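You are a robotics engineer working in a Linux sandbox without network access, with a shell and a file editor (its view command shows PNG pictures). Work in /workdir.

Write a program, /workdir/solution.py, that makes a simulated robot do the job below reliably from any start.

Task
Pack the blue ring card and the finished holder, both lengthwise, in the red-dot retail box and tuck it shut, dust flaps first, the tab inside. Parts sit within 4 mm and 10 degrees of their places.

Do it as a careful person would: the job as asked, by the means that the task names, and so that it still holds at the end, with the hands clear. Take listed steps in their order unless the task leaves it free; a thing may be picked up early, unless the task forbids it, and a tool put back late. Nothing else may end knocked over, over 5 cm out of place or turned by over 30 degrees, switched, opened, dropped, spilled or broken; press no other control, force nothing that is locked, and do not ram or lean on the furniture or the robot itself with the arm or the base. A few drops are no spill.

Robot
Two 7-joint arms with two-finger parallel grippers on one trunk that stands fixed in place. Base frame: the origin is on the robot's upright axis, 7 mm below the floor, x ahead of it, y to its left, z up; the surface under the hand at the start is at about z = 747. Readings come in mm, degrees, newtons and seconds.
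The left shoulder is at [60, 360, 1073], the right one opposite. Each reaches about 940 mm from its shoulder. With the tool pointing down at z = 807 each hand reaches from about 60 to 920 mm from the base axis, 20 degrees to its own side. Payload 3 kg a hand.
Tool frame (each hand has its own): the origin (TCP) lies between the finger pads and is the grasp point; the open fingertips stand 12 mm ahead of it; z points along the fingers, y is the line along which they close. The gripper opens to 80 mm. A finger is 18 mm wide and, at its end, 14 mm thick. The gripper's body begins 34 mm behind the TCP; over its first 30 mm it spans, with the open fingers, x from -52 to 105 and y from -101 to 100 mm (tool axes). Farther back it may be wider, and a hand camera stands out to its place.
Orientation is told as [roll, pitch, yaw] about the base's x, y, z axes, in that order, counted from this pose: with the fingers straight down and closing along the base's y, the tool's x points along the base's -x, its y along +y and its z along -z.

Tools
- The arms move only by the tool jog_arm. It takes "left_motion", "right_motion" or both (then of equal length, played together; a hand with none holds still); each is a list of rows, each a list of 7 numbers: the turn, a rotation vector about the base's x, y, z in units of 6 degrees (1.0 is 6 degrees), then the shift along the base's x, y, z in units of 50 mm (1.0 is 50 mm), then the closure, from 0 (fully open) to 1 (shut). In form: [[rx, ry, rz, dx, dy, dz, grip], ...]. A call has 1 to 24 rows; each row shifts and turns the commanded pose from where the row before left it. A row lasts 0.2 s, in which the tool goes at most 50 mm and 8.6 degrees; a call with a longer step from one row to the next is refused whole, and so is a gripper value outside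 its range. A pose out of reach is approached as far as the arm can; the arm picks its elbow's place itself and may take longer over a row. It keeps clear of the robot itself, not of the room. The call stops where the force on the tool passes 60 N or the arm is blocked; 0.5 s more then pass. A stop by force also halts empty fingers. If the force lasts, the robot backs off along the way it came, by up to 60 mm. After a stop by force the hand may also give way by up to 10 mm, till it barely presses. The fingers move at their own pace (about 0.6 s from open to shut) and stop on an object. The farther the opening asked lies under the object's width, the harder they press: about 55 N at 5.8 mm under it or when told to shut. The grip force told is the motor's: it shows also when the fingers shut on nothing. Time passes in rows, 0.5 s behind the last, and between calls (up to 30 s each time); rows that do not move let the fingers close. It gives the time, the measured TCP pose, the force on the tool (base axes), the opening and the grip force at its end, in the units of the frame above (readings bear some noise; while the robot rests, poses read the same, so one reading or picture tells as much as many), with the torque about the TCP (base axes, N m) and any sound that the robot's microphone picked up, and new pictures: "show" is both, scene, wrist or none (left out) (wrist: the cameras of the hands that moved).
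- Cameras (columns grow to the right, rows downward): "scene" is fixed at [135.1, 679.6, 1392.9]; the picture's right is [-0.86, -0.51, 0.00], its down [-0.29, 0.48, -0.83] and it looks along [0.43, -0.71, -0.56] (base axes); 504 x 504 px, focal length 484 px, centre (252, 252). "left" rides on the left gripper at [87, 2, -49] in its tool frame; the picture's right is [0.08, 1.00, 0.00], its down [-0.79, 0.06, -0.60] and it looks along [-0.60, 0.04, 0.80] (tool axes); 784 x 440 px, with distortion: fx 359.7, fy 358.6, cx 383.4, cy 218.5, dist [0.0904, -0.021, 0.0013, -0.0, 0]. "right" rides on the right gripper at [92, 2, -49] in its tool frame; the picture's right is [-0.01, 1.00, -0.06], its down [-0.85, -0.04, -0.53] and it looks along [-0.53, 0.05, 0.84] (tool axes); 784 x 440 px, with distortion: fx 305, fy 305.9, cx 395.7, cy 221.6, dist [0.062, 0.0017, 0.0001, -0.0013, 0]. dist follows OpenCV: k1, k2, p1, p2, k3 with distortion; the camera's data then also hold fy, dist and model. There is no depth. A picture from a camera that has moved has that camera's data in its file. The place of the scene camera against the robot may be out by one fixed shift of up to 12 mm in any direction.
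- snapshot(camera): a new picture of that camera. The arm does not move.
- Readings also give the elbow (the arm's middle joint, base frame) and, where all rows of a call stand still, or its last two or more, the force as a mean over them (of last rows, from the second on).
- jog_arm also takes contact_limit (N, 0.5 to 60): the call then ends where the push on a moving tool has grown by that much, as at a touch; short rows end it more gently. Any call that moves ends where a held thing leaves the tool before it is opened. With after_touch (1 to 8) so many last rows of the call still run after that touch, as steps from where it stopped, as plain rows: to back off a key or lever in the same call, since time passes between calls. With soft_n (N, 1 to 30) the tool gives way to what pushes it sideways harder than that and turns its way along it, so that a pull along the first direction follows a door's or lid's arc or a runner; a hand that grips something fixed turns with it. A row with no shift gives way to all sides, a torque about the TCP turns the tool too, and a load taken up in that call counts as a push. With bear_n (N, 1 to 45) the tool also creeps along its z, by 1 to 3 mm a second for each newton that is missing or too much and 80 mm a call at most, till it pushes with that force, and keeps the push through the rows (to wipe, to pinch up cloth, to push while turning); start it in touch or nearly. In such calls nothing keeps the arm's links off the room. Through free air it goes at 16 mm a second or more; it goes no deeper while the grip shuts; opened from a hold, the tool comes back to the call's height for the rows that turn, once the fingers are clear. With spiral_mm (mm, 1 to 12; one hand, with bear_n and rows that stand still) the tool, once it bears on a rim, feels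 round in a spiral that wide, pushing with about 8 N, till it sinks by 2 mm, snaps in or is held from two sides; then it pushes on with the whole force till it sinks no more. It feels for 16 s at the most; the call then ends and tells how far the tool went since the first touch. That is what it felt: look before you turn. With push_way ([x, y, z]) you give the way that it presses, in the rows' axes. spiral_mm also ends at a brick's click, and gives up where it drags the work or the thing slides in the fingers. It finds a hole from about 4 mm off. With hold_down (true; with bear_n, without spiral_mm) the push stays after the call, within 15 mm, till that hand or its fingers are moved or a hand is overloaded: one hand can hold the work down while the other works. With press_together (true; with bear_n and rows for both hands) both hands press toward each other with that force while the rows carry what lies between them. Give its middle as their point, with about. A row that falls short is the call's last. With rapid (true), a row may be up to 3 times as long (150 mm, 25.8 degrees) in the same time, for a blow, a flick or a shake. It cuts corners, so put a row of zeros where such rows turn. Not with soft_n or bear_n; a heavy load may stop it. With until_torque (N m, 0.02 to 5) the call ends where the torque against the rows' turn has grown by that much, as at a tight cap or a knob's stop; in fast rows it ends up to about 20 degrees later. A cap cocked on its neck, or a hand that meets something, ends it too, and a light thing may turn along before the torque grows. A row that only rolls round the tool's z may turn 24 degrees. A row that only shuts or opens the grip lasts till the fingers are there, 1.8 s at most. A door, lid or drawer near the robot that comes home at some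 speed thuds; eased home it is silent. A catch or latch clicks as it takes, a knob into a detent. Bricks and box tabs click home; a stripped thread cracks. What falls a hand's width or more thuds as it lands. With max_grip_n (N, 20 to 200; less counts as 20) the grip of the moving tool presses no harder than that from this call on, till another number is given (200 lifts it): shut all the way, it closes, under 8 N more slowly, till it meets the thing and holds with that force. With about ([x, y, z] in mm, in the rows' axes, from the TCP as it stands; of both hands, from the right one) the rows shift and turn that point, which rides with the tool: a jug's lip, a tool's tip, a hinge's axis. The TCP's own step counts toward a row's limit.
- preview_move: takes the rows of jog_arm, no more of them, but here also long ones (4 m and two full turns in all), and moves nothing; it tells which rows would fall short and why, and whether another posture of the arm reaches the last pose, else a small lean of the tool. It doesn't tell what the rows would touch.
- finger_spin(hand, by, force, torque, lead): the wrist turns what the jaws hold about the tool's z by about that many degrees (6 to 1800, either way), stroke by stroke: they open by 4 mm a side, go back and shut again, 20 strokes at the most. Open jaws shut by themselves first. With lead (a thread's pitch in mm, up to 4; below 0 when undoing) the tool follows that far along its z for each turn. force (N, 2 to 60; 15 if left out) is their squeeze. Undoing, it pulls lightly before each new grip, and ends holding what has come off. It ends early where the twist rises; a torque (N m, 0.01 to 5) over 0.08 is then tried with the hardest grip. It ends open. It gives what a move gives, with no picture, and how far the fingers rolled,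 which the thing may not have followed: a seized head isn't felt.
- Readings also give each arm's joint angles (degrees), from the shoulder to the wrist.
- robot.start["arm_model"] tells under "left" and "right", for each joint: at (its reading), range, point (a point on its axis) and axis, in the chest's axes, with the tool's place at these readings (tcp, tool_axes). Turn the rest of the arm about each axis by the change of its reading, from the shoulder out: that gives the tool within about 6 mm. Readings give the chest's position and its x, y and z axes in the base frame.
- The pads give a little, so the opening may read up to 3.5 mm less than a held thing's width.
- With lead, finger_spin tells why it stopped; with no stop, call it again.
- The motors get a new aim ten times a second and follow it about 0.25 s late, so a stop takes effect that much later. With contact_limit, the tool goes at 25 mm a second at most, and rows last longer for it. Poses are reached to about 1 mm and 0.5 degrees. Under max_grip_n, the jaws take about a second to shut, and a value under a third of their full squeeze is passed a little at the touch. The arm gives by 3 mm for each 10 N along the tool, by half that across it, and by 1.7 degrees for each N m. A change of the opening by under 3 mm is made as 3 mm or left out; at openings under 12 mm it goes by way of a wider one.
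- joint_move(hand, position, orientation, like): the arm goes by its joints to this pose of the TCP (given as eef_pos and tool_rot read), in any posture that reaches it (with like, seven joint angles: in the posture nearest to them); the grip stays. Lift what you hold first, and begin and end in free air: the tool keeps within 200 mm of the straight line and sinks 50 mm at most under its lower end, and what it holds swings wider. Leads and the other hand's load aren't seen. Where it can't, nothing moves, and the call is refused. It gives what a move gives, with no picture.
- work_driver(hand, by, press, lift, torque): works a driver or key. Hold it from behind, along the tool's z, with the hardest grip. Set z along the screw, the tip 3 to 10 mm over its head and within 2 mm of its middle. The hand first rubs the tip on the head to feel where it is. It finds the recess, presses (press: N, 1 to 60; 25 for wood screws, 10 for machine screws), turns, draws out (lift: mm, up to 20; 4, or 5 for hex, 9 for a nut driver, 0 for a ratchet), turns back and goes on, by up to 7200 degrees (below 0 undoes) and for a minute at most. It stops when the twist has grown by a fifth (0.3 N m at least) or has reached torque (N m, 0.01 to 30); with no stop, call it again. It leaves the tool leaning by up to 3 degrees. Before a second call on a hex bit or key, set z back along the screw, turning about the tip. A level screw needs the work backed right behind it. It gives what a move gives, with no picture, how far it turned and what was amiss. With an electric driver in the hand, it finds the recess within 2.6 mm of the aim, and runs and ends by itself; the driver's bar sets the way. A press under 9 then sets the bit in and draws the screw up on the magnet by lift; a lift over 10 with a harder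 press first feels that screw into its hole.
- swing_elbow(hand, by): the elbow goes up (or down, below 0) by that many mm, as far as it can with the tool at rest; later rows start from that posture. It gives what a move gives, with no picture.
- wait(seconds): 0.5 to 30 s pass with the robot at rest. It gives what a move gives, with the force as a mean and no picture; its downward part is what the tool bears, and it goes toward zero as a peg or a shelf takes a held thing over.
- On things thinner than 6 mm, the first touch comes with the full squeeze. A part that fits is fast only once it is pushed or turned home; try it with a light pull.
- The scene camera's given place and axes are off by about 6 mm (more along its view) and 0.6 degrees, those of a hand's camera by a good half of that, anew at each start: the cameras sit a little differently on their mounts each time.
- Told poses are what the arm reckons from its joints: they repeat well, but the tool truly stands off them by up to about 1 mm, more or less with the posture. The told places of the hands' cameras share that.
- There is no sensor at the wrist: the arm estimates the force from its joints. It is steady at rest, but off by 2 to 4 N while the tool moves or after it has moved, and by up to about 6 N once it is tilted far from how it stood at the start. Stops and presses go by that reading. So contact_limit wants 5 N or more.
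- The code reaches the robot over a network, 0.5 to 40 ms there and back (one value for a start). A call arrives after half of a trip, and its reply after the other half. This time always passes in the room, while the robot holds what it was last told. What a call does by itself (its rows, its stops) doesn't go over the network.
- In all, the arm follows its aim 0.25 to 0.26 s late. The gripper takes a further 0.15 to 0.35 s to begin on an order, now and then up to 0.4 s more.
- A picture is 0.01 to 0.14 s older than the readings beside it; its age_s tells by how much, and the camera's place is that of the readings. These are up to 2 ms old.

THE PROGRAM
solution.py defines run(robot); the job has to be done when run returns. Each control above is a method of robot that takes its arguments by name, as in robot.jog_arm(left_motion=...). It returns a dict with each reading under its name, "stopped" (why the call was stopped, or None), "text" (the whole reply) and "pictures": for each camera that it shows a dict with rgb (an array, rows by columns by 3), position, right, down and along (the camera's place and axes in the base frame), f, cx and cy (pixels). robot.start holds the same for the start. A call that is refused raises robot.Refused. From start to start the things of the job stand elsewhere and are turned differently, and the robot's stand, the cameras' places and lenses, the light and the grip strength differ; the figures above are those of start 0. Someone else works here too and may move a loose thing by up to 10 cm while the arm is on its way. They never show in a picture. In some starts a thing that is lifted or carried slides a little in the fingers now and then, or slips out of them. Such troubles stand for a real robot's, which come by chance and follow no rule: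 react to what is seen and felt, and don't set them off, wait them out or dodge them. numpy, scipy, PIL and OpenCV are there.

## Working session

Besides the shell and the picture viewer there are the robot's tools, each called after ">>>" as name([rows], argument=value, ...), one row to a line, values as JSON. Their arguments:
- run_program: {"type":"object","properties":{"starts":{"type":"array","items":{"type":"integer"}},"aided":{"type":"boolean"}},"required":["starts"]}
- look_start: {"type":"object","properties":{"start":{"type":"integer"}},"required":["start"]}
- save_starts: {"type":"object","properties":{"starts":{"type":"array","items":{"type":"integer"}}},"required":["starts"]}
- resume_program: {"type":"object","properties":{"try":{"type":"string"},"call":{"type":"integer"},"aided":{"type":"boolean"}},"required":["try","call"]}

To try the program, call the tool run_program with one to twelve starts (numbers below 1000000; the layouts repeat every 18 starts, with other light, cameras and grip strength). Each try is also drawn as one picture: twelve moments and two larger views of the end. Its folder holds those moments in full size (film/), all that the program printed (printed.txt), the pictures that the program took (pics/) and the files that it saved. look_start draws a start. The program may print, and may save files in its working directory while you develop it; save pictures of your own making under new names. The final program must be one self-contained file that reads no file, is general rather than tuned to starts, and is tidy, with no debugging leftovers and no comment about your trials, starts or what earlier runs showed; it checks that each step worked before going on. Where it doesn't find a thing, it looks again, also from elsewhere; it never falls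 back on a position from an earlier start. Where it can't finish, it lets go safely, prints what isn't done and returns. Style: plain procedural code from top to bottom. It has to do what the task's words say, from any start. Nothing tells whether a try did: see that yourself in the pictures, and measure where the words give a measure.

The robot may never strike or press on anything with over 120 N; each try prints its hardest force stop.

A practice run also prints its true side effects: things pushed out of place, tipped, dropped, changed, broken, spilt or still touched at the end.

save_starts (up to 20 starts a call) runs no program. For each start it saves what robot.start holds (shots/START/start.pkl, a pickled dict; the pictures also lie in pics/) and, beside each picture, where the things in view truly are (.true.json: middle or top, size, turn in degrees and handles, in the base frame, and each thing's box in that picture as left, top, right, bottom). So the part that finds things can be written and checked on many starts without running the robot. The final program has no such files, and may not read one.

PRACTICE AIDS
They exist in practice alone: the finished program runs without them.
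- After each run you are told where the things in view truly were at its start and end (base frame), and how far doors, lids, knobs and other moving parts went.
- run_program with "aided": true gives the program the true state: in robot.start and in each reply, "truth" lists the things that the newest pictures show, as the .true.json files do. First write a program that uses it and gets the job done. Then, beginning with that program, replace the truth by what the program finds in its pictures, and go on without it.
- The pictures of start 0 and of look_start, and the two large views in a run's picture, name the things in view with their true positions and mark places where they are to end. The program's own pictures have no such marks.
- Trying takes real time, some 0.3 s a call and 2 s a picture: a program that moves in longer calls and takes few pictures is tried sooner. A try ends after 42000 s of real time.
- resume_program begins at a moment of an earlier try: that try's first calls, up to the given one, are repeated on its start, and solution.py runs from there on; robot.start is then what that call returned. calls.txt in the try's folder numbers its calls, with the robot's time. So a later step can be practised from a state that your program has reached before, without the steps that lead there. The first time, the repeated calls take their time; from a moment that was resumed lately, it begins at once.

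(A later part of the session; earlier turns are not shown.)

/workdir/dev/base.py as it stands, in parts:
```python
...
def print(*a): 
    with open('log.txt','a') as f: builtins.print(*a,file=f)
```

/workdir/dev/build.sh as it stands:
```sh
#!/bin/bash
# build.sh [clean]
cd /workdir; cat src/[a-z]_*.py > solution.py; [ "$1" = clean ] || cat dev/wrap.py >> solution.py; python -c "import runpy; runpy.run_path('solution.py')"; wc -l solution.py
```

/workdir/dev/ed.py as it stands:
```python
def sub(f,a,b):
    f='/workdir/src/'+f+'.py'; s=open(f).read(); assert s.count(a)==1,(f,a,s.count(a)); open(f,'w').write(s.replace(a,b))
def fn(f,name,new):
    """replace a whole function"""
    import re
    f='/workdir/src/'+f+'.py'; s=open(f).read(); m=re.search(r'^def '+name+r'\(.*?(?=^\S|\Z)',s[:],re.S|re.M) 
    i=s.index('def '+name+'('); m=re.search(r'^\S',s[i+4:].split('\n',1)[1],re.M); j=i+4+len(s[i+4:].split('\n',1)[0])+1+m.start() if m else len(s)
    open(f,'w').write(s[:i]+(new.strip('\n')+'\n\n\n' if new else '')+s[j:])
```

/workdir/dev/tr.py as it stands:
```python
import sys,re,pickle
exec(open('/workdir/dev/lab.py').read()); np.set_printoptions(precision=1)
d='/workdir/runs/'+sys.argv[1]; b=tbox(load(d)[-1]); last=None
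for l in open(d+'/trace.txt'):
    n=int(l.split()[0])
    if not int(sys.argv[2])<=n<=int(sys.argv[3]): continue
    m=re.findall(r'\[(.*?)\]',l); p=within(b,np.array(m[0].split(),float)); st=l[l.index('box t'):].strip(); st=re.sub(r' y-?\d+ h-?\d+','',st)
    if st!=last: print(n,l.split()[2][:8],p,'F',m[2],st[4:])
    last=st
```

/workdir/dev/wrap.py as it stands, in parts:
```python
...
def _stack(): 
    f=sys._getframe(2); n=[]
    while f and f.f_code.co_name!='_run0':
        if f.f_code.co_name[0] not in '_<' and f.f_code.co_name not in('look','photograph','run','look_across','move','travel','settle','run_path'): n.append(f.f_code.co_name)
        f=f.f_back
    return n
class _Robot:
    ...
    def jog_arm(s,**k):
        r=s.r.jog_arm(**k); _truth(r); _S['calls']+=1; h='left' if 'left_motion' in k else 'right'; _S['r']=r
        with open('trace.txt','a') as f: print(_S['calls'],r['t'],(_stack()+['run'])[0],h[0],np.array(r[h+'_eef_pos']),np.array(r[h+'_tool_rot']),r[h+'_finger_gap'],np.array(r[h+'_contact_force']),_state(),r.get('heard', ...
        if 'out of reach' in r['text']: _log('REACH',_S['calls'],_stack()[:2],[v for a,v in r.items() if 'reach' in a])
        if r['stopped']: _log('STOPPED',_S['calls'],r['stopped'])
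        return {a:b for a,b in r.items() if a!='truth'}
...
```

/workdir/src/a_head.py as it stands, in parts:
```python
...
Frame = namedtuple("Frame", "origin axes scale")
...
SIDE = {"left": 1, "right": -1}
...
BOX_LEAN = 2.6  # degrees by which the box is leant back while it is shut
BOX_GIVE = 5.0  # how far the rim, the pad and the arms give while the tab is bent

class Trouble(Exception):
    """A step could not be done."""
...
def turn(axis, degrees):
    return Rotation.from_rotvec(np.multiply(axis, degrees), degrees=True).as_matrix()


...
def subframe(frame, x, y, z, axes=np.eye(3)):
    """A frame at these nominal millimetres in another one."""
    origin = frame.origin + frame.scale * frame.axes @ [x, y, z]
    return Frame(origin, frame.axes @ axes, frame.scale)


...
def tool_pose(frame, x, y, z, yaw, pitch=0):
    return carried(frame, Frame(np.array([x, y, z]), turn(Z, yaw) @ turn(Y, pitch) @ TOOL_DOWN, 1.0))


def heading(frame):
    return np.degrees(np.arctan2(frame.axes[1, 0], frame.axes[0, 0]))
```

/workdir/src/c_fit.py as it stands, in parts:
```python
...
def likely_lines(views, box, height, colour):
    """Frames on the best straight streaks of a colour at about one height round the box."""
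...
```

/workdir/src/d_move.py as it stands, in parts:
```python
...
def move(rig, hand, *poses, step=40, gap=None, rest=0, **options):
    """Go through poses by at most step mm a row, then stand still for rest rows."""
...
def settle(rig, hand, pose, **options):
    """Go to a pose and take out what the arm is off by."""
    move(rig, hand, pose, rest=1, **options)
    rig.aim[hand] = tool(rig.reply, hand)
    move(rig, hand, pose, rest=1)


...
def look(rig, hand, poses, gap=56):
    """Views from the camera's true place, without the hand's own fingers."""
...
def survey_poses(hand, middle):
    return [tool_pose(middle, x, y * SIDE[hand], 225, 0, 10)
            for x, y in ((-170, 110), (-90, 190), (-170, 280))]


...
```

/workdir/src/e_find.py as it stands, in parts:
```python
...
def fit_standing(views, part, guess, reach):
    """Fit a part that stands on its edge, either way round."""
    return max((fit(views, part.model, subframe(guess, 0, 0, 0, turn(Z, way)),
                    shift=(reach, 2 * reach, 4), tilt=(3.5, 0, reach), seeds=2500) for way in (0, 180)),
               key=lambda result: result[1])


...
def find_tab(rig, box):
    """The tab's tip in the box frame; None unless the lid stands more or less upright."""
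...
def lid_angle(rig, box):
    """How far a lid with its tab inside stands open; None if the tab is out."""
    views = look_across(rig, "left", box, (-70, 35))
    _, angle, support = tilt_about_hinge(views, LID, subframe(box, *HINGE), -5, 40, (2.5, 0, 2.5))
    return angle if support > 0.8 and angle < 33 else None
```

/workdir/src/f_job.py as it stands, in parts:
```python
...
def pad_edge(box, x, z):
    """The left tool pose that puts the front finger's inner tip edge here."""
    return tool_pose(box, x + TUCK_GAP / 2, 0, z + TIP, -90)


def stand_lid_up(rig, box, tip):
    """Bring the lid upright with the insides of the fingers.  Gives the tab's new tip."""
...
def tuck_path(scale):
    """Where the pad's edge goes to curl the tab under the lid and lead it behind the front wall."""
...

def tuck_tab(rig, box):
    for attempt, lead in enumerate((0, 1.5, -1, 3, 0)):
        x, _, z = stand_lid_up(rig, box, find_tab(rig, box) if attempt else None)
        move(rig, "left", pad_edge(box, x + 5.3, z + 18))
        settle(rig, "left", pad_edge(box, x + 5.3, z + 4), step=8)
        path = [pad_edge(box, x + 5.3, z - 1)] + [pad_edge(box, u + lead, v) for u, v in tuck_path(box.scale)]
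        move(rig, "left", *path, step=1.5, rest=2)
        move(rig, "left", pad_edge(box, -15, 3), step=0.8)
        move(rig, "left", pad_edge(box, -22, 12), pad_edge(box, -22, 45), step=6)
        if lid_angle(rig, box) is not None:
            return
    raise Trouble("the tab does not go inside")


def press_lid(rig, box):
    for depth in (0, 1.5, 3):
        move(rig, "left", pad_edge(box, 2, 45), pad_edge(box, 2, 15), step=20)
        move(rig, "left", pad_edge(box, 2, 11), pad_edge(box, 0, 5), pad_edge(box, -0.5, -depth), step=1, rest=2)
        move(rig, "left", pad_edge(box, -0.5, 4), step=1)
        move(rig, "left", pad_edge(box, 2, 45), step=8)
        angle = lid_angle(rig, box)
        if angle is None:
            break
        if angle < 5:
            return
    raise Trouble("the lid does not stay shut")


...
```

>>> run_program(starts=[2,31,4], aided=true)

```text
start 2: the program crashed; ended at 7 s after 4 calls; force stops 0; side effects: none; picture: runs/028_start2/film.png
truly, at the start (base frame, mm): ring card middle [427.0, -253.0, 811.0], turned 88.0 degrees; finished holder middle [419.0, 149.0, 786.0], turned 7.0 degrees; red-dot retail box right dust flap middle [531.0, -134.0, 894.0], turned to 92.0 degrees (shut 0.0, open 90.0); red-dot retail box tuck tab middle [548.0, -52.0, 915.0], turned to 20.0 degrees (shut 90.0, open 22.0); red-dot retail box lid middle [547.0, -52.0, 897.0], turned to 100.0 degrees (shut 0.0, open 110.0); red-dot retail box left dust flap middle [537.0, 30.0, 894.0], turned to 92.0 degrees (shut 0.0, open 90.0); red-dot retail box middle [534.0, -52.0, 823.0], turned -92.0 degrees; packing pallet middle [494.0, -51.0, 775.0], turned -92.0 degrees; red-sealed box middle [718.0, 424.0, 816.0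], turned -108.0 degrees; green-sealed box middle [663.0, 443.0, 816.0], turned -108.0 degrees; blue-sealed box middle [774.0, 408.0, 816.0], turned -108.0 degrees; orange-sealed box middle [828.0, 389.0, 816.0], turned -108.0 degrees; retail box leaflet middle [829.0, -66.0, 881.0], turned -101.0 degrees; ribbed foam stand middle [746.0, 417.0, 766.0], turned -108.0 degrees
truly, at the end (base frame, mm): ring card middle [427.0, -253.0, 811.0], turned 88.0 degrees; finished holder middle [419.0, 149.0, 786.0], turned 7.0 degrees; red-dot retail box right dust flap middle [531.0, -134.0, 894.0], turned to 92.0 degrees (shut 0.0, open 90.0); red-dot retail box left dust flap middle [537.0, 30.0, 894.0], turned to 92.0 degrees (shut 0.0, open 90.0); red-dot retail box tuck tab middle [548.0, -52.0, 915.0], turned to 20.0 degrees (shut 90.0, open 22.0); red-dot retail box lid middle [547.0, -52.0, 897.0], turned to 100.0 degrees (shut 0.0, open 110.0); red-dot retail box middle [534.0, -52.0, 823.0], turned -92.0 degrees; packing pallet middle [494.0, -51.0, 775.0], turned -92.0 degrees
truly, parts that move: red-dot retail box right dust flap turns from 0 (shut) to 90 (open) degrees: 92 at the start, 92 to 92 on the way, 92 at the end; red-dot retail box tuck tab turns from 90 (shut) to 22 (open) degrees: 20 at the start, 20 to 20 on the way, 20 at the end; red-dot retail box lid turns from 0 (shut) to 110 (open) degrees: 100 at the start, 100 to 100 on the way, 100 at the end; red-dot retail box left dust flap turns from 0 (shut) to 90 (open) degrees: 92 at the start, 92 to 92 on the way, 92 at the end
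Traceback (most recent call last):
  File "solution.py", line 945, in run
    park(rig,'right',BENCH); look(rig,'left',survey_poses('left',BENCH)[:1]); box=_tbox()
                             ~~~~^^^^^^^^^^^^^^^^^^^^^^^^^^^^^^^^^^^^^^^^^^^
  File "solution.py", line 395, in look
    for picture, pose, opening in photograph(rig, hand, poses, gap):
                                  ~~~~~~~~~~^^^^^^^^^^^^^^^^^^^^^^^
  File "solution.py", line 387, in photograph
    picture = rig.robot.snapshot(camera=hand)["pictures"][hand]
              ~~~~~~~~~~~~~~~~~~^^^^^^^^^^^^^
  File "solution.py", line 910, in snapshot
    _stack()[0]!='calibrate' and _S['views'].append(dict(tag=_stack()[0],call=_S['calls'],hand=camera,cam=c,rgb=rgb,truth=dict(_S['T']),**{k:v for k,v in _S['r'].items() if k.endswith(('eef_pos','tool_rot','finger_gap'))}))
    ~~~~~~~~^^^
IndexError: list index out of range

start 31: the program crashed; ended at 7 s after 4 calls; force stops 0; side effects: none; picture: runs/028_start31/film.png
truly, at the start (base frame, mm): ring card middle [514.0, -159.0, 793.0], turned 93.0 degrees; finished holder middle [473.0, 236.0, 770.0], turned -172.0 degrees; red-dot retail box right dust flap middle [603.0, -38.0, 872.0], turned to 92.0 degrees (shut 0.0, open 90.0); red-dot retail box left dust flap middle [595.0, 116.0, 872.0], turned to 92.0 degrees (shut 0.0, open 90.0); red-dot retail box tuck tab middle [612.0, 39.0, 891.0], turned to 20.0 degrees (shut 90.0, open 22.0); red-dot retail box lid middle [611.0, 39.0, 874.0], turned to 100.0 degrees (shut 0.0, open 110.0); red-dot retail box middle [599.0, 39.0, 805.0], turned -87.0 degrees; green-sealed box middle [631.0, 544.0, 801.0], turned -102.0 degrees; red-sealed box middle [688.0, 530.0, 801.0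], turned -102.0 degrees; packing pallet middle [561.0, 37.0, 759.0], turned -87.0 degrees; blue-sealed box middle [745.0, 520.0, 801.0], turned -102.0 degrees; orange-sealed box middle [801.0, 506.0, 801.0], turned -102.0 degrees; ribbed foam stand middle [716.0, 526.0, 751.0], turned -102.0 degrees; retail box leaflet middle [892.0, 47.0, 867.0], turned -83.0 degrees
truly, at the end (base frame, mm): ring card middle [514.0, -159.0, 793.0], turned 93.0 degrees; finished holder middle [473.0, 236.0, 770.0], turned -172.0 degrees; red-dot retail box tuck tab middle [612.0, 39.0, 891.0], turned to 20.0 degrees (shut 90.0, open 22.0); red-dot retail box lid middle [611.0, 39.0, 874.0], turned to 100.0 degrees (shut 0.0, open 110.0); red-dot retail box right dust flap middle [603.0, -38.0, 872.0], turned to 92.0 degrees (shut 0.0, open 90.0); red-dot retail box middle [599.0, 39.0, 805.0], turned -87.0 degrees; packing pallet middle [561.0, 37.0, 759.0], turned -87.0 degrees
truly, parts that move: red-dot retail box right dust flap turns from 0 (shut) to 90 (open) degrees: 92 at the start, 92 to 92 on the way, 92 at the end; red-dot retail box left dust flap turns from 0 (shut) to 90 (open) degrees: 92 at the start, 92 to 92 on the way, 92 at the end; red-dot retail box tuck tab turns from 90 (shut) to 22 (open) degrees: 20 at the start, 20 to 20 on the way, 20 at the end; red-dot retail box lid turns from 0 (shut) to 110 (open) degrees: 100 at the start, 100 to 100 on the way, 100 at the end
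Traceback (most recent call last):
  File "solution.py", line 945, in run
    park(rig,'right',BENCH); look(rig,'left',survey_poses('left',BENCH)[:1]); box=_tbox()
                             ~~~~^^^^^^^^^^^^^^^^^^^^^^^^^^^^^^^^^^^^^^^^^^^
  File "solution.py", line 395, in look
    for picture, pose, opening in photograph(rig, hand, poses, gap):
                                  ~~~~~~~~~~^^^^^^^^^^^^^^^^^^^^^^^
  File "solution.py", line 387, in photograph
    picture = rig.robot.snapshot(camera=hand)["pictures"][hand]
              ~~~~~~~~~~~~~~~~~~^^^^^^^^^^^^^
  File "solution.py", line 910, in snapshot
    _stack()[0]!='calibrate' and _S['views'].append(dict(tag=_stack()[0],call=_S['calls'],hand=camera,cam=c,rgb=rgb,truth=dict(_S['T']),**{k:v for k,v in _S['r'].items() if k.endswith(('eef_pos','tool_rot','finger_gap'))}))
    ~~~~~~~~^^^
IndexError: list index out of range

start 4: the program crashed; ended at 6 s after 4 calls; force stops 0; side effects: none; picture: runs/028_start4/film.png
truly, at the start (base frame, mm): ring card middle [454.0, -299.0, 809.0], turned 85.0 degrees; finished holder middle [478.0, 83.0, 784.0], turned 171.0 degrees; red-dot retail box left dust flap middle [580.0, -26.0, 891.0], turned to 92.0 degrees (shut 0.0, open 90.0); red-dot retail box right dust flap middle [564.0, -187.0, 891.0], turned to 92.0 degrees (shut 0.0, open 90.0); red-dot retail box tuck tab middle [586.0, -108.0, 912.0], turned to 20.0 degrees (shut 90.0, open 22.0); red-dot retail box lid middle [585.0, -108.0, 894.0], turned to 100.0 degrees (shut 0.0, open 110.0); red-dot retail box middle [572.0, -107.0, 821.0], turned -95.0 degrees; green-sealed box middle [683.0, 375.0, 814.0], turned -121.0 degrees; red-sealed box middle [732.0, 344.0, 814.0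], turned -121.0 degrees; packing pallet middle [532.0, -103.0, 773.0], turned -95.0 degrees; blue-sealed box middle [783.0, 315.0, 814.0], turned -121.0 degrees; orange-sealed box middle [831.0, 284.0, 814.0], turned -121.0 degrees; ribbed foam stand middle [758.0, 330.0, 764.0], turned -121.0 degrees
truly, at the end (base frame, mm): ring card middle [454.0, -299.0, 809.0], turned 85.0 degrees; finished holder middle [478.0, 83.0, 784.0], turned 171.0 degrees; red-dot retail box right dust flap middle [564.0, -187.0, 891.0], turned to 92.0 degrees (shut 0.0, open 90.0); red-dot retail box tuck tab middle [586.0, -108.0, 912.0], turned to 20.0 degrees (shut 90.0, open 22.0); red-dot retail box lid middle [585.0, -108.0, 894.0], turned to 100.0 degrees (shut 0.0, open 110.0); red-dot retail box left dust flap middle [580.0, -26.0, 891.0], turned to 92.0 degrees (shut 0.0, open 90.0); red-dot retail box middle [572.0, -107.0, 821.0], turned -95.0 degrees; packing pallet middle [532.0, -103.0, 773.0], turned -95.0 degrees
truly, parts that move: red-dot retail box left dust flap turns from 0 (shut) to 90 (open) degrees: 92 at the start, 92 to 92 on the way, 92 at the end; red-dot retail box right dust flap turns from 0 (shut) to 90 (open) degrees: 92 at the start, 92 to 92 on the way, 92 at the end; red-dot retail box tuck tab turns from 90 (shut) to 22 (open) degrees: 20 at the start, 20 to 20 on the way, 20 at the end; red-dot retail box lid turns from 0 (shut) to 110 (open) degrees: 100 at the start, 100 to 100 on the way, 100 at the end
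Traceback (most recent call last):
  File "solution.py", line 945, in run
    park(rig,'right',BENCH); look(rig,'left',survey_poses('left',BENCH)[:1]); box=_tbox()
                             ~~~~^^^^^^^^^^^^^^^^^^^^^^^^^^^^^^^^^^^^^^^^^^^
  File "solution.py", line 395, in look
    for picture, pose, opening in photograph(rig, hand, poses, gap):
                                  ~~~~~~~~~~^^^^^^^^^^^^^^^^^^^^^^^
  File "solution.py", line 387, in photograph
    picture = rig.robot.snapshot(camera=hand)["pictures"][hand]
              ~~~~~~~~~~~~~~~~~~^^^^^^^^^^^^^
  File "solution.py", line 910, in snapshot
    _stack()[0]!='calibrate' and _S['views'].append(dict(tag=_stack()[0],call=_S['calls'],hand=camera,cam=c,rgb=rgb,truth=dict(_S['T']),**{k:v for k,v in _S['r'].items() if k.endswith(('eef_pos','tool_rot','finger_gap'))}))
    ~~~~~~~~^^^
IndexError: list index out of range
```

```bash
cd /workdir && sed -i 's/^    return n$/    return n or ["run"]/' dev/wrap.py solution.py && cp solution.py dev/x3.py
```

```text
(no output)
```

>>> run_program(starts=[2,31], aided=true)

```text
start 2: the program ran to its end; ended at 136 s after 94 calls; force stops 0; side effects: retail holder was dropped, not set down; picture: runs/029_start2/film.png
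truly, at the start (base frame, mm): ring card middle [427.0, -253.0, 811.0], turned 88.0 degrees; finished holder middle [419.0, 149.0, 786.0], turned 7.0 degrees; red-dot retail box right dust flap middle [531.0, -134.0, 894.0], turned to 92.0 degrees (shut 0.0, open 90.0); red-dot retail box tuck tab middle [548.0, -52.0, 915.0], turned to 20.0 degrees (shut 90.0, open 22.0); red-dot retail box lid middle [547.0, -52.0, 897.0], turned to 100.0 degrees (shut 0.0, open 110.0); red-dot retail box left dust flap middle [537.0, 30.0, 894.0], turned to 92.0 degrees (shut 0.0, open 90.0); red-dot retail box middle [534.0, -52.0, 823.0], turned -92.0 degrees; packing pallet middle [494.0, -51.0, 775.0], turned -92.0 degrees; red-sealed box middle [718.0, 424.0, 816.0], turned -108.0 degrees; green-sealed box middle [663.0, 443.0, 816.0], turned -108.0 degrees; blue-sealed box middle [774.0, 408.0, 816.0], turned -108.0 degrees; orange-sealed box middle [828.0, 389.0, 816.0], turned -108.0 degrees; retail box leaflet middle [829.0, -66.0, 881.0], turned -101.0 degrees; ribbed foam stand middle [746.0, 417.0, 766.0], turned -108.0 degrees
truly, at the end (base frame, mm): ring card middle [427.0, -253.0, 811.0], turned 88.0 degrees; finished holder middle [377.0, 14.0, 764.0], turned -95.0 degrees; red-dot retail box left dust flap middle [537.0, 29.0, 894.0], turned to 90.3 degrees (shut 0.0, open 90.0); red-dot retail box lid middle [547.0, -52.0, 897.0], turned to 100.0 degrees (shut 0.0, open 110.0); red-dot retail box tuck tab middle [548.0, -52.0, 915.0], turned to 20.3 degrees (shut 90.0, open 22.0); red-dot retail box middle [534.0, -52.0, 823.0], turned -92.0 degrees; red-dot retail box right dust flap middle [531.0, -133.0, 894.0], turned to 90.3 degrees (shut 0.0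, open 90.0); packing pallet middle [494.0, -51.0, 775.0], turned -92.0 degrees; retail box leaflet middle [829.0, -66.0, 881.0], turned -101.0 degrees
truly, parts that move: red-dot retail box right dust flap turns from 0 (shut) to 90 (open) degrees: 92 at the start, 90.3 to 92 on the way, 90.3 at the end; red-dot retail box tuck tab turns from 90 (shut) to 22 (open) degrees: 20 at the start, 20 to 20.3 on the way, 20.3 at the end; red-dot retail box lid turns from 0 (shut) to 110 (open) degrees: 100 at the start, 100 to 100 on the way, 100 at the end; red-dot retail box left dust flap turns from 0 (shut) to 90 (open) degrees: 92 at the start, 90.3 to 92 on the way, 90.3 at the end
(-39, 12.5) [-1.  1.] 0 | (-39, 30) [0. 0.] 0 | (-5, 12.5) [-1. -0.] 0 | (-28, 12.5) [0. 0.] 0 | (-39, 12.5) [-1. -0.] 0 | (-39, 30) [-1. -0.] 0 | (-5, 12.5) [-1. -0.] 0 | (-28, 12.5) [-1. -0.] -1 | (-39, 12.5) [0. 0.] 0 | (-39, 30) [-29.   0.] -3 |

start 31: the program ran to its end; ended at 230 s after 140 calls; force stops 0; side effects: retail holder was dropped, not set down; picture: runs/029_start31/film.png
truly, at the start (base frame, mm): ring card middle [514.0, -159.0, 793.0], turned 93.0 degrees; finished holder middle [473.0, 236.0, 770.0], turned -172.0 degrees; red-dot retail box right dust flap middle [603.0, -38.0, 872.0], turned to 92.0 degrees (shut 0.0, open 90.0); red-dot retail box left dust flap middle [595.0, 116.0, 872.0], turned to 92.0 degrees (shut 0.0, open 90.0); red-dot retail box tuck tab middle [612.0, 39.0, 891.0], turned to 20.0 degrees (shut 90.0, open 22.0); red-dot retail box lid middle [611.0, 39.0, 874.0], turned to 100.0 degrees (shut 0.0, open 110.0); red-dot retail box middle [599.0, 39.0, 805.0], turned -87.0 degrees; green-sealed box middle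 [631.0, 544.0, 801.0], turned -102.0 degrees; red-sealed box middle [688.0, 530.0, 801.0], turned -102.0 degrees; packing pallet middle [561.0, 37.0, 759.0], turned -87.0 degrees; blue-sealed box middle [745.0, 520.0, 801.0], turned -102.0 degrees; orange-sealed box middle [801.0, 506.0, 801.0], turned -102.0 degrees; ribbed foam stand middle [716.0, 526.0, 751.0], turned -102.0 degrees; retail box leaflet middle [892.0, 47.0, 867.0], turned -83.0 degrees
truly, at the end (base frame, mm): ring card middle [514.0, -159.0, 793.0], turned 93.0 degrees; finished holder middle [448.0, 89.0, 748.0], turned -91.0 degrees; red-dot retail box lid middle [611.0, 39.0, 874.0], turned to 100.0 degrees (shut 0.0, open 110.0); red-dot retail box tuck tab middle [612.0, 39.0, 891.0], turned to 20.4 degrees (shut 90.0, open 22.0); red-dot retail box middle [599.0, 39.0, 805.0], turned -87.0 degrees; red-dot retail box right dust flap middle [603.0, -38.0, 871.0], turned to 89.9 degrees (shut 0.0, open 90.0); packing pallet middle [561.0, 37.0, 759.0], turned -87.0 degrees; retail box leaflet middle [892.0, 47.0, 867.0], turned -83.0 degrees
truly, parts that move: red-dot retail box right dust flap turns from 0 (shut) to 90 (open) degrees: 92 at the start, 89.9 to 92 on the way, 89.9 at the end; red-dot retail box left dust flap turns from 0 (shut) to 90 (open) degrees: 92 at the start, 89.9 to 92 on the way, 89.9 at the end; red-dot retail box tuck tab turns from 90 (shut) to 22 (open) degrees: 20 at the start, 20 to 20.4 on the way, 20.4 at the end; red-dot retail box lid turns from 0 (shut) to 110 (open) degrees: 100 at the start, 100 to 100 on the way, 100 at the end
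(-39, 12.5) [-1.  1.] 0 | (-39, 30) [0. 1.] 0 | (-5, 12.5) [-1.  1.] 0 | (-28, 12.5) [0. 0.] -2 | (-39, 12.5) [-1.  1.] 0 | (-39, 30) [0. 0.] 0 | (-5, 12.5) [-1.  1.] 0 | (-28, 12.5) [-1.  2.] 0 | (-39, 12.5) [-1.  1.] -1 | (-39, 30) [-2.  1.] 0 | (-5, 12.5) [-1.  1.] 0 | (-28, 12.5) [-1.  1.] 0 | (-39, 12.5) [-1.  1.] 0 | (-39, 30) [-25.   1.] -4 |
```

```bash
cd /workdir
cat > solution.py <<'E'
import numpy as np,os,glob
def run(robot):
    k=len(glob.glob('/workdir/runs/03?_start2'))
    dx,dy,dz=[(0,0,0),(0,-0.3,0),(0,0,-4),(1,0,0),(0,-2,0)][min(k,4)] if k else (0,-0.3,0)
    r=robot.jog_arm(left_motion=[[0,0,0,dx/50,dy/50,dz/50,1],[0]*6+[1]])
    r=robot.jog_arm(left_motion=[[0]*6+[1-12.5/80]]*7)
    t=r['truth']; t=t.get('things',t) if isinstance(t,dict) else t
    print(k,dx,dy,dz,[(x['name'],x['centre'],x['tilt'],x['yaw']) for x in t if x['name'] in('finished holder','red-dot retail box')])
E
```

```text
(no output)
```

>>> resume_program(try="026_start2", call=198, aided=true)

```text
start 2: the program ran to its end; ended at 250 s after 2 calls; force stops 0; side effects: none; picture: runs/030_start2/film.png
truly, at the start (base frame, mm): ring card middle [427.0, -253.0, 811.0], turned 88.0 degrees; finished holder middle [419.0, 149.0, 786.0], turned 7.0 degrees; red-dot retail box right dust flap middle [531.0, -134.0, 894.0], turned to 92.0 degrees (shut 0.0, open 90.0); red-dot retail box tuck tab middle [548.0, -52.0, 915.0], turned to 20.0 degrees (shut 90.0, open 22.0); red-dot retail box lid middle [547.0, -52.0, 897.0], turned to 100.0 degrees (shut 0.0, open 110.0); red-dot retail box left dust flap middle [537.0, 30.0, 894.0], turned to 92.0 degrees (shut 0.0, open 90.0); red-dot retail box middle [534.0, -52.0, 823.0], turned -92.0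 degrees; packing pallet middle [494.0, -51.0, 775.0], turned -92.0 degrees; red-sealed box middle [718.0, 424.0, 816.0], turned -108.0 degrees; green-sealed box middle [663.0, 443.0, 816.0], turned -108.0 degrees; blue-sealed box middle [774.0, 408.0, 816.0], turned -108.0 degrees; orange-sealed box middle [828.0, 389.0, 816.0], turned -108.0 degrees; retail box leaflet middle [829.0, -66.0, 881.0], turned -101.0 degrees; ribbed foam stand middle [746.0, 417.0, 766.0], turned -108.0 degrees
truly, at the end (base frame, mm): ring card middle [541.0, -53.0, 814.0], turned 88.0 degrees; finished holder middle [532.0, -51.0, 789.0], turned -91.0 degrees; red-dot retail box lid middle [553.0, -52.0, 893.0], turned to 139.4 degrees (shut 0.0, open 110.0); red-dot retail box right dust flap middle [531.0, -133.0, 894.0], turned to 91.5 degrees (shut 0.0, open 90.0); red-dot retail box tuck tab middle [566.0, -53.0, 906.0], turned to 11.4 degrees (shut 90.0, open 22.0); red-dot retail box middle [533.0, -52.0, 823.0], turned -92.0 degrees; red-dot retail box left dust flap middle [536.0, 30.0, 894.0], turned to 91.5 degrees (shut 0.0, open 90.0); packing pallet middle [494.0, -51.0, 775.0], turned -92.0 degrees; retail box leaflet middle [829.0, -66.0, 881.0], turned -101.0 degrees
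truly, parts that move: red-dot retail box right dust flap turns from 0 (shut) to 90 (open) degrees: 92 at the start, 91.5 to 92 on the way, 91.5 at the end; red-dot retail box tuck tab turns from 90 (shut) to 22 (open) degrees: 20 at the start, 11.3 to 20 on the way, 11.4 at the end; red-dot retail box lid turns from 0 (shut) to 110 (open) degrees: 100 at the start, 100 to 139.5 on the way, 139.4 at the end; red-dot retail box left dust flap turns from 0 (shut) to 90 (open) degrees: 92 at the start, 91.5 to 92 on the way, 91.5 at the end
1 0 -0.3 0 [('finished holder', [532.0, -51.0, 789.0], 91, -91.0), ('red-dot retail box', [533.0, -52.0, 823.0], 0, -92.0)]
```

```bash
cd /workdir && grep -n -E "max_grip|grip=|gap=0|gap=1" dev/e8.py dev/common.py 2>/dev/null | head; ls dev; for d in runs/02[2456]_*; do echo ${d##*/} $(grep -E "(CARD|HOLDER)_FACE" $d/log.txt | sed -E 's/.*_FACE [0-9.]+ \[ *[-0-9.]+ +([-0-9.]+) +([-0-9.]+) *\] \[ *([-0-9.]+).*/(\1 \2 \3)/' | head -4); done
```

```text
dev/e8.py:45:    for x in (-90,-20,50): view('right','box0',(W(x,-20,80),R),grip=0.3)
dev/e8.py:46:    go('right',(W(-6,0,80),R),(W(-6,0,50),R),grip=1)
dev/e8.py:49:    for x in (50,-20,-90): view('right','box1',(W(x,-20,80),R),grip=0.3)
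dev/e8.py:53:    go('right',(c+[0,0,100],R),(c+[0,0,30],R),grip=0.6); view('right','card')
dev/e8.py:56:    go('right',(c+[0,0,2],R),grip=1,max_grip_n=40); view('right','cardgrip')
dev/e8.py:60:    view('left','cardheld',(W(-150,110,70),rpy(0,-20,yaw-25)),grip=0)
dev/e8.py:62:    go('right',*[(W(cx,0,31),R)]*8,grip=1-12.5/80); rel('open')
dev/e8.py:69:    view('left','holder0',(W(-150,190,70),rpy(0,0,yaw)),grip=0.3)
dev/e8.py:73:    go('left',(h+[0,0,110],R),(h+[0,0,40],R),grip=0.6); view('left','holder1')
dev/e8.py:76:    go('left',(h+[0,0,0],R),grip=1,max_grip_n=50); view('left','holdergrip')
ba.py
base.py
build.sh
cal.py
cam.py
e1.py
e2.py
e3.py
e4.py
e5.py
e6.py
e7.py
e8.py
e9.py
ed.py
frames.py
fz.py
good_026.py
lab.py
land.py
mont.py
mounts.pkl
mounts_f.pkl
rel.py
sum.sh
t1.py
t2.py
t3.py
t4.py
t5.py
t6.py
t7.py
t8.py
t9.py
table.py
tr.py
vw.py
wrap.py
x1.py
x2.py
x3.py
zoom.py
022_start29 (1.7 137.5 -0.8) (4. 66.2 -3.4)
022_start30 (3.7 138.3 -0.7)
022_start31
022_start32 (-0.1 137.7 0.2)
022_start33 (10.8 134.5 -1.4) (-2.3 65.8 -3.5)
022_start34 (-0.5 138.9 -0.7) (1.1 66.8 -4.1)
024_start30 (1.6 137.5 -0.1) (1.4 66.8 -3.8) (2. 66.9 -3.9) (1.4 67.2 -3.9)
024_start31 (2.5 137.4 -0.7)
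024_start32 (3. 137.4 -0.) (-0.1 64.7 -4.3)
024_start33 (2.4 139.7 -0.5) (3.6 139.7 -0.5) (-0.3 67.5 -4.)
024_start35 (1.9 136.3 -0.1) (-1. 67.6 -3.9) (-1.8 68. -4.) (-0.8 70.6 -4.2)
024_start36 (0.8 138.6 -0.4) (0.3 67. -4.1)
025_start30 (0.9 136.2 -0.2) (1. 63.3 -3.9) (0.1 64. -3.4)
025_start31 (0.4 136.1 -0.4) (0.6 63.6 -3.8) (-0.6 64.4 -3.3)
025_start32 (0.5 64.9 -4.2)
025_start35 (0.3 135. 0.2) (-0.6 64.2 -3.9) (-1.4 64.3 -3.2)
026_start0 (-0.9 136.4 -0.6) (4. 63.9 -4.4)
026_start1 (0.8 136.2 -0.) (0.3 64.7 -4.3)
026_start10 (-0.7 136.9 -0.2) (1.6 64.8 -4.1)
026_start11 (0.2 137.9 0.) (1.3 65. -4.)
026_start2 (-0.3 137.8 -0.) (3. 64.2 -4.1)
026_start3 (0.3 136.3 0.3) (2.9 64. -3.8)
026_start4 (-0.5 135. -0.1) (3.6 65.3 -4.)
026_start5 (-0.5 136.7 -0.3) (2.4 76.7 -5.6)
026_start6 (-0.5 134.8 -0.7) (1.5 62.2 -8.)
026_start7 (-2.5 135. -0.2) (0.4 63.5 -6.7)
026_start8 (0.5 137. -0.1) (1.5 63.7 -4.1)
026_start9 (-1.5 135.7 -0.3) (1.2 66.2 -3.9)
```

```bash
cd /workdir && grep -v -E "fit_standing" runs/026_start5/log.txt | head -22 | cut -c1-130; python dev/tr.py 026_start8 236 330 | sed -E 's/\| card.*\| L/| L/'; grep -E "measure_box|TAB_TIP|stand_lid" runs/026_start8/log.txt | tail -8 | cut -c1-120
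```

```text
34 calibrate - box t0 | card -94.0,-193.5,-12 t0 y-180 h-0 | holder -88.1,175.4,-35 t91 y96 h7 | L92 R92 lid 100 tab 20
68 calibrate - box t0 | card -94.0,-193.5,-12 t0 y-180 h-0 | holder -88.1,175.4,-35 t91 y96 h7 | L92 R92 lid 100 tab 20
  88 find_box BOX 0.83 [-0.2  1.1 -1.8] [0.  0.  0.1] s-0.5 0.8s
  88 find_box PALLET 0.88 [ -37.8    0.5 -119.1] [0.  0.  0.2] s-0.2 1.0s
  98 measure_box<bend_lid_back BOX 0.96 [-0.6 -0.2 -0.2] [0.  0.  0.2] s-0.2 0.4s
  98 tilt_about_hinge<bend_lid_back TAB_INSIDE 0.31 [11.9 -0.1  1.5] [ 0.  72.2  0.2] s-0.2 0.0s
  110 measure_box<bend_lid_back BOX 0.89 [-0.3 -0.2 -0.1] [0.  0.  0.1] s-0.2 0.4s
  110 tilt_about_hinge<bend_lid_back TAB_INSIDE 0.98 [12.  -0.2  1.4] [ 0.  46.4  0.1] s-0.2 0.0s
110 bend_lid_back  box t0 | card -93.0,-193.5,-12 t0 y-180 h-0 | holder -87.1,175.4,-35 t91 y96 h7 | L92 R92 lid 139 tab 11
  132 pick<pack CARD_EDGE 0.93 [ -93.2 -193.7  -25. ] [0.5 0.  0.1] s-0.2 0.0s
135 pick  box t0 | card -93.0,-193.5,-12 t0 y-180 h-0 | holder -87.1,175.4,-35 t91 y96 h7 | L92 R92 lid 139 tab 11
  140 measure_held<lower_into_box BOX_FRONT 0.90 [-0.3  0.5 -0.2] [0.  0.  0.1] s-0.2 0.1s
  140 measure_held<lower_into_box CARD_FACE 1.00 [  4.3  -0.5 136.7] [-0.3  0.   0. ] s-0.2 0.0s
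140 measure_held  box t0 | card 4.0,-1.0,149 t0 y-180 h2 | holder -87.1,175.4,-35 t91 y96 h7 | L92 R92 lid 139 tab 11
145 lower_into_box - box t0 | card 6.0,-2.0,-9 t0 y-180 h-0 | holder -87.1,175.4,-35 t91 y96 h7 | L92 R92 lid 139 tab 11
  155 measure_box<pack BOX 0.90 [-0.4 -0.3  0. ] [0.  0.  0.1] s-0.2 0.4s
155 card_in_box 6.1 box t0 | card 6.0,-2.0,-9 t0 y-180 h-0 | holder -87.1,175.4,-35 t91 y96 h7 | L92 R92 lid 139 tab 11
  165 measure_box BOX 0.87 [ 0.3 -0.  -0.6] [0.  0.  0.1] s-0.2 0.4s
165 card_in_box 6.1 box t0 | card 6.0,-2.0,-9 t0 y-180 h-0 | holder -87.1,175.4,-35 t91 y96 h7 | L92 R92 lid 139 tab 11
  205 pick<pack HOLDER_TOP 1.00 [-87.7 175.6 -93.7] [-3.   0.  96.1] s-0.2 0.0s
208 pick  box t0 | card 6.0,-2.0,-9 t0 y-180 h-0 | holder -87.1,175.4,-35 t90 y96 h7 | L92 R92 lid 139 tab 11
  213 measure_held<lower_into_box BOX_FRONT 0.69 [ 0.3 -0.9 -0.2] [0.  0.  0.1] s-0.2 0.1s
237 steady_b [  -3.3 -141.8   59.6] F -0.6 -0.8  1.5 t0 | L41 R41 lid 139 tab 12
242 steady_b [  1.1 -80.4 -23.9] F -1.9 -1.3  2.8 t2 | L41 R41 lid 138 tab 12
243 measure_ [-85.7  12.4  78.7] F  0.7 -0.1 -1.4 t2 | L41 R41 lid 138 tab 12
244 measure_ [-85.5  12.9  78.9] F  0.8 -0.9 -1.  t2 | L41 R41 lid 138 tab 12
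247 measure_ [ 4.3 13.3 75. ] F  1.4 -0.9 -0.3 t2 | L42 R41 lid 138 tab 12
249 measure_ [49.1 12.8 72.7] F -1.   0.6 -1.9 t2 | L42 R41 lid 138 tab 12
250 measure_ [49.  12.7 73. ] F -0.8  0.5 -2.  t2 | L42 R41 lid 138 tab 12
253 stand_li [-2.6  0.8 34.9] F  0.5 -1.5  0.1 t2 | L42 R41 lid 92 tab 25
255 find_tab [-66.3  13.3  78.5] F  0.1  0.5 -1.7 t2 | L42 R41 lid 92 tab 25
256 find_tab [-66.   13.2  78.3] F  0.1  0.5 -1.9 t2 | L42 R41 lid 93 tab 25
261 find_tab [49.  12.9 73.1] F -0.3 -2.1 -1.9 t2 | L42 R41 lid 94 tab 25
267 tuck_tab [28.4  1.3 21.4] F -0.4 -2.3  1.  t3 | L27 R27 lid 66 tab 125 thud
268 tuck_tab [24.1  0.4 11.3] F -3.4 -1.6  0.6 t3 | L20 R20 lid 34 tab 122
269 tuck_tab [13.8  1.5 14.8] F -0.1 -1.8 -0.8 t3 | L8 R8 lid 13 tab 38 thud
270 tuck_tab [ 8.5  1.3 57.1] F -1.  -0.9 -0.6 t2 | L41 R41 lid 66 tab 33
274 lid_angl [37.4 13.5 73. ] F  1.4 -0.3 -2.  t2 | L41 R41 lid 66 tab 32
280 find_tab [ 2.6 13.4 74.4] F  1.   0.  -0.9 t2 | L41 R41 lid 67 tab 32
287 stand_li [20.1  0.5 28.5] F  0.4 -0.7 -1.3 t2 | L41 R41 lid 99 tab 27
288 stand_li [21.2  1.4 60.4] F -0.4 -0.3 -1.8 t2 | L42 R41 lid 99 tab 27
301 tuck_tab [29.7  0.9 23.4] F -2.2  2.5  4.4 t3 | L22 R22 lid 60 tab 125 thud
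302 tuck_tab [23.8  0.8 11.7] F -5.5  2.8  3.9 t4 | L12 R12 lid 21 tab 112
303 tuck_tab [13.9  1.5 14.8] F -1.5 -1.2 -1.8 t2 | L12 R12 lid 22 tab 103
304 tuck_tab [ 7.7  1.5 57.6] F  0.6 -1.4 -0.8 t2 | L12 R12 lid 21 tab 103
312 press_li [28.1  0.7 12.6] F  0.2 -1.   2.  t2 | L1 R1 lid -0 tab 88 thud
313 press_li [27.8  1.  15.3] F  0.  -1.2 -0.9 t2 | L1 R1 lid -0 tab 88
321 release_ [ -3.5 -80.4 -23.5] F 0.1 0.6 0.6 t0 | L1 R1 lid -0 tab 88
  210 measure_box<pack BOX 0.90 [-0.1  0.4 -0.2] [0. 0. 0.] s-0.4 0.3s
  236 measure_box BOX 0.90 [0.3 0.1 0.1] [0. 0. 0.] s-0.4 0.4s
  251 measure_box BOX 0.87 [ 1.1 -0.2 -0.2] [-0.   2.6  0. ] s-0.4 0.4s
  263 tilt_about_hinge<find_tab TAB_TIP 1.00 [12.8 -0.2  0.3] [-0. -4.  0.] s-0.4 0.0s
263 stand_lid_up [ 7.8 -0.  34.2] box t2 | card 7.2,-1.3,-10 t2 y-180 h0 | holder -0.1,1.0,-34 t88 y1 h8 | L42 R41 lid 9
  285 tilt_about_hinge<find_tab TAB_TIP 1.00 [12.8  0.8 -0.1] [ -0.  -33.4   0. ] s-0.4 0.0s
  297 tilt_about_hinge<find_tab TAB_TIP 1.00 [12.7  0.8  0.3] [-0.  1.  0.] s-0.4 0.0s
297 stand_lid_up [10.7 -0.  34.5] box t2 | card 8.2,-1.2,-10 t2 y-180 h0 | holder -0.3,3.0,-34 t88 y-1 h8 | L42 R41 lid 
```

```bash
cd /workdir && cat > dev/tk.py <<'E'
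import sys,glob,re
for d in sorted(sum([glob.glob('/workdir/runs/'+a+'_*') for a in sys.argv[1:]],[])):
    L=[l for l in open(d+'/trace.txt') if ' tuck_tab ' in l]
    tips=re.findall(r'stand_lid_up \[ *([-\d.]+) +[-\d.]+ +([-\d.]+)',open(d+'/log.txt').read())
    for i,k in enumerate(range(0,len(L),7)):
        g=lambda l:'%s/%s t%s F%.0f,%.0f%s'%(*re.search(r'lid (\S+) tab (\d+)',l).groups(),re.search(r'box t(\d)',l).group(1),*[float(x) for x in re.findall(r'\[(.*?)\]',l)[2].split()][::2],'*'*('thud' in l))
        print(d[-11:].replace('start',''),*tips[i],' > '.join(g(l) for l in L[k+2:k+6]))
E
python dev/tk.py 024 025 026; grep fit_standing runs/026_start5/log.txt | sed -n 11,40p | awk '$3>0.45' | cut -c1-100
```

```text
024_30 7. 34.2 88/17 t0 F-1,-2 > 52/112 t1 F-5,2* > 26/112 t0 F-2,2 > 25/104 t0 F2,-1
024_32 10.1 34.1 99/31 t0 F-4,2 > 63/125 t1 F-4,5* > 28/117 t1 F-6,4 > 29/105 t0 F-1,2
024_33 10.5 32.9 94/14 t0 F-1,1 > 54/113 t1 F-2,0* > 32/113 t1 F-2,0 > 30/105 t0 F0,2
024_35 14.7 32.9 103/19 t0 F0,-0 > 60/125 t1 F-4,4* > 21/111 t2 F-6,3 > 20/102 t0 F0,-1
024_36 10. 34.6 92/14 t0 F-2,1 > 62/119 t1 F-3,2* > 21/109 t1 F-4,2 > 22/103 t0 F1,-0
025_30 16.6 33.6 107/21 t2 F-1,-0 > 74/119 t3 F-2,2* > 24/114 t4 F-3,1 > 25/104 t3 F2,1
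025_31 7.7 33.1 93/20 t2 F-1,-0 > 43/122 t3 F-2,2* > 20/108 t4 F-4,4 > 20/102 t2 F1,-0
025_32 9.1 33.4 99/32 t3 F-2,1 > 51/119 t4 F-4,3* > 19/107 t4 F-5,4 > 20/103 t3 F-1,2
025_35 13.4 33.1 103/17 t2 F-0,-0 > 68/124 t3 F-1,2* > 25/114 t4 F-5,3 > 26/105 t2 F0,-0
/026_0 8.9 33.5 94/21 t3 F1,2 > 57/123 t4 F-3,3* > 23/112 t4 F-4,2 > 25/104 t3 F0,-1
/026_1 14.1 32.6 103/18 t3 F0,-1 > 61/125 t4 F-5,3* > 19/109 t4 F-7,2 > 18/102 t3 F1,-1
026_10 11.1 35. 98/18 t2 F0,2 > 61/125 t3 F-0,4* > 26/115 t4 F-3,5 > 26/105 t2 F2,1
026_11 11.8 32.3 100/22 t2 F0,1 > 62/125 t3 F-3,4* > 25/114 t4 F-4,2 > 26/105 t3 F0,1
/026_2 10.5 35. 94/17 t3 F-0,1 > 69/122 t4 F-4,3* > 25/114 t4 F-5,3 > 25/104 t3 F-0,1
/026_3 8.8 32.3 97/26 t2 F0,-0 > 48/121 t3 F-1,4* > 20/109 t4 F-3,3 > 23/104 t2 F2,0
/026_4 6.2 34.6 92/23 t1 F2,0 > 54/124 t3 F-2,3* > 24/113 t3 F-2,3 > 23/104 t2 F1,0
/026_5 10.6 32.8 99/23 t2 F-0,1 > 46/117 t3 F-3,3* > 20/108 t3 F-3,4 > 20/102 t2 F-0,0
/026_6 12.2 32.7 101/21 t2 F1,-1 > 56/125 t3 F-2,2* > 22/112 t3 F-4,1 > 23/104 t2 F0,-2
/026_7 10.8 33. 98/19 t2 F1,0 > 62/124 t3 F-2,3* > 32/121 t3 F-2,2 > 32/106 t2 F1,1
/026_8 7.8 34.2 94/25 t2 F1,-0 > 66/125 t3 F-0,1* > 34/122 t3 F-3,1 > 13/38 t3 F-0,-1*
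/026_8 10.7 34.5 99/27 t2 F-0,0 > 60/125 t3 F-2,4* > 21/112 t4 F-6,4 > 22/103 t2 F-2,-2
/026_9 10.9 33.1 98/19 t2 F0,2 > 66/125 t3 F-2,3* > 26/116 t4 F-2,3 > 29/105 t2 F1,1
  174 fit_standing<find_part 0.66 [-87.4 176.2 -95.3] [  3.5  -0.1 -83.7] s-0.2 0.3s
  174 fit_standing<find_part 0.76 [-88.3 175.9 -93.9] [-3.   0.1 96.5] s-0.2 0.3s
  174 fit_standing<find_part 0.77 [ 57.  192.5 -94.1] [  2.9   0.1 180. ] s-0.2 0.3s
  174 fit_standing<find_part 0.59 [-76.7 177.2 -96.4] [  3.5  -0.1 -84.1] s-0.2 0.3s
  174 fit_standing<find_part 0.57 [-76.7 177.2 -94.8] [-3.   0.1 96.3] s-0.2 0.3s
  192 fit_standing<find_part 0.47 [-85.8 176.4 -94.9] [  3.5  -0.  -85.1] s-0.2 0.3s
  192 fit_standing<find_part 0.99 [-87.2 175.7 -94.7] [-2.9  0.1 96.3] s-0.2 0.3s
  192 fit_standing<find_part 0.52 [-156.3  163.7  -96.9] [  3.5  -0.2 103.9] s-0.2 0.3s
  192 fit_standing<find_part 0.64 [ 53. 198. -94.] [  -2.4    0.1 -174.9] s-0.2 0.3s
  192 fit_standing<find_part 0.49 [-67.3 177.4 -93.3] [-3.3  0.2 96. ] s-0.2 0.3s
  201 fit_standing<find_part 0.95 [-87.8 175.8 -93.7] [-3.   0.1 96.4] s-0.2 0.3s
  201 fit_standing<find_part 0.69 [-88.5 176.3 -94. ] [  6.3  -0.1 -83.5] s-0.2 0.3s
```

```bash
cd /workdir && python - <<'E'
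exec(open('/workdir/dev/ed.py').read())
sub('a_head','BOX_GIVE = 5.0','BOX_GIVE = 4.3')
fn('e_find','find_part','''
def measure_standing(rig, part, guess, box):
    """Look along a standing part from close by; None if it isn't there."""
    side = SIDE[part.hand]
    level = Frame(guess.origin, turn(Z, (heading(guess) + 90 - 30 * side) % 180 - 90 + 30 * side), 1.0)
    height = box.origin[2] + 65 - guess.origin[2]
    views = look(rig, part.hand, [tool_pose(level, x, 10 * side, height, -90 * side) for x in (-70, 0, 70)])
    found, support = fit_standing(views, part, guess, 6)
    return found if support > 0.6 else None


def find_part(rig, part, box):
    """Search from several places for a standing part."""
    for x, y in ((30, 0), (0, 90), (150, 40), (50, -110)):
        views = look(rig, part.hand, survey_poses(part.hand, subframe(box, x, y * SIDE[part.hand], -70)))
        guesses = [fit_standing(views, part, subframe(line, 0, 0, -part.rise), 12)
                   for line in likely_lines(views, box, part.top, part.colour)]
        for guess, support in sorted(guesses, key=lambda result: -result[1])[:2]:
            found = support > 0.35 and measure_standing(rig, part, guess, box)
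            if found:
                return found
    raise Trouble(f"the {part.name} was not found standing")
''')
sub('e_find','angle < 33','angle < 37')
fn('f_job','tuck_tab','''
def tuck_tab(rig, box, tip, lead):
    x, _, z = stand_lid_up(rig, box, tip)
    move(rig, "left", pad_edge(box, x + 5.3, z + 18))
    settle(rig, "left", pad_edge(box, x + 5.3, z + 4), step=8)
    path = [pad_edge(box, x + 5.3, z - 1)] + [pad_edge(box, u + lead, v) for u, v in tuck_path(box.scale)]
    move(rig, "left", *path, step=1.5, rest=2)
    move(rig, "left", pad_edge(box, -15, 3), step=0.8)
    move(rig, "left", pad_edge(box, -22, 12), pad_edge(box, -22, 45), step=6)
''')
fn('f_job','press_lid','''
def press_lid(rig, box, depth):
    move(rig, "left", pad_edge(box, 2, 45), pad_edge(box, 2, 16), step=20)
    move(rig, "left", pad_edge(box, 2, 11), pad_edge(box, 0, 5), pad_edge(box, -0.5, -depth), step=1, rest=2)
    move(rig, "left", pad_edge(box, -0.5, 4), step=1)
    move(rig, "left", pad_edge(box, 2, 45), step=8)


def shut_lid(rig, box):
    """Tuck the tab and, once it is seen to be inside, press the lid home."""
    tip = None
    for lead in (0, -1, 1.5, -2, 3):
        tuck_tab(rig, box, tip, lead)
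        angle = lid_angle(rig, box)
        for depth in (0, 1.5, 3):
            if angle is None:
                break
            press_lid(rig, box, depth)
            angle = lid_angle(rig, box)
            if angle is not None and angle < 5:
                return
        tip = find_tab(rig, box)
    raise Trouble("the lid does not stay shut with its tab inside")
''')
sub('f_job','''        tuck_tab(rig, box)
        press_lid(rig, box)
''','''        shut_lid(rig, box)
''')
E
grep -h -E "fit_standing" runs/026_*/log.txt | awk '{c[$1]++; if($3>m[$1])m[$1]=$3; if(p!=$1&&p){ if(c[p]==2) printf "%s ", m[p]; c[p]=0;m[p]=0}; p=$1}'; echo; grep -h -E "pick<pack" runs/026_*/log.txt | awk '{printf "%s ",$4}'; dev/build.sh
```

```text
CARD 0.95 CARD 0.96 CARD 0.97 CARD 0.97 CARD 0.98 CARD 0.97 CARD 0.97 CARD 0.11 0.95 CARD 0.96 CARD 0.85 CARD 0.96 CARD 
0.96 0.92 0.95 0.83 0.94 0.99 0.90 0.71 0.92 0.74 0.94 0.99 0.94 0.67 0.93 1.00 0.95 0.99 0.98 0.90 0.97 0.62 0.94 0.92 945 solution.py
```

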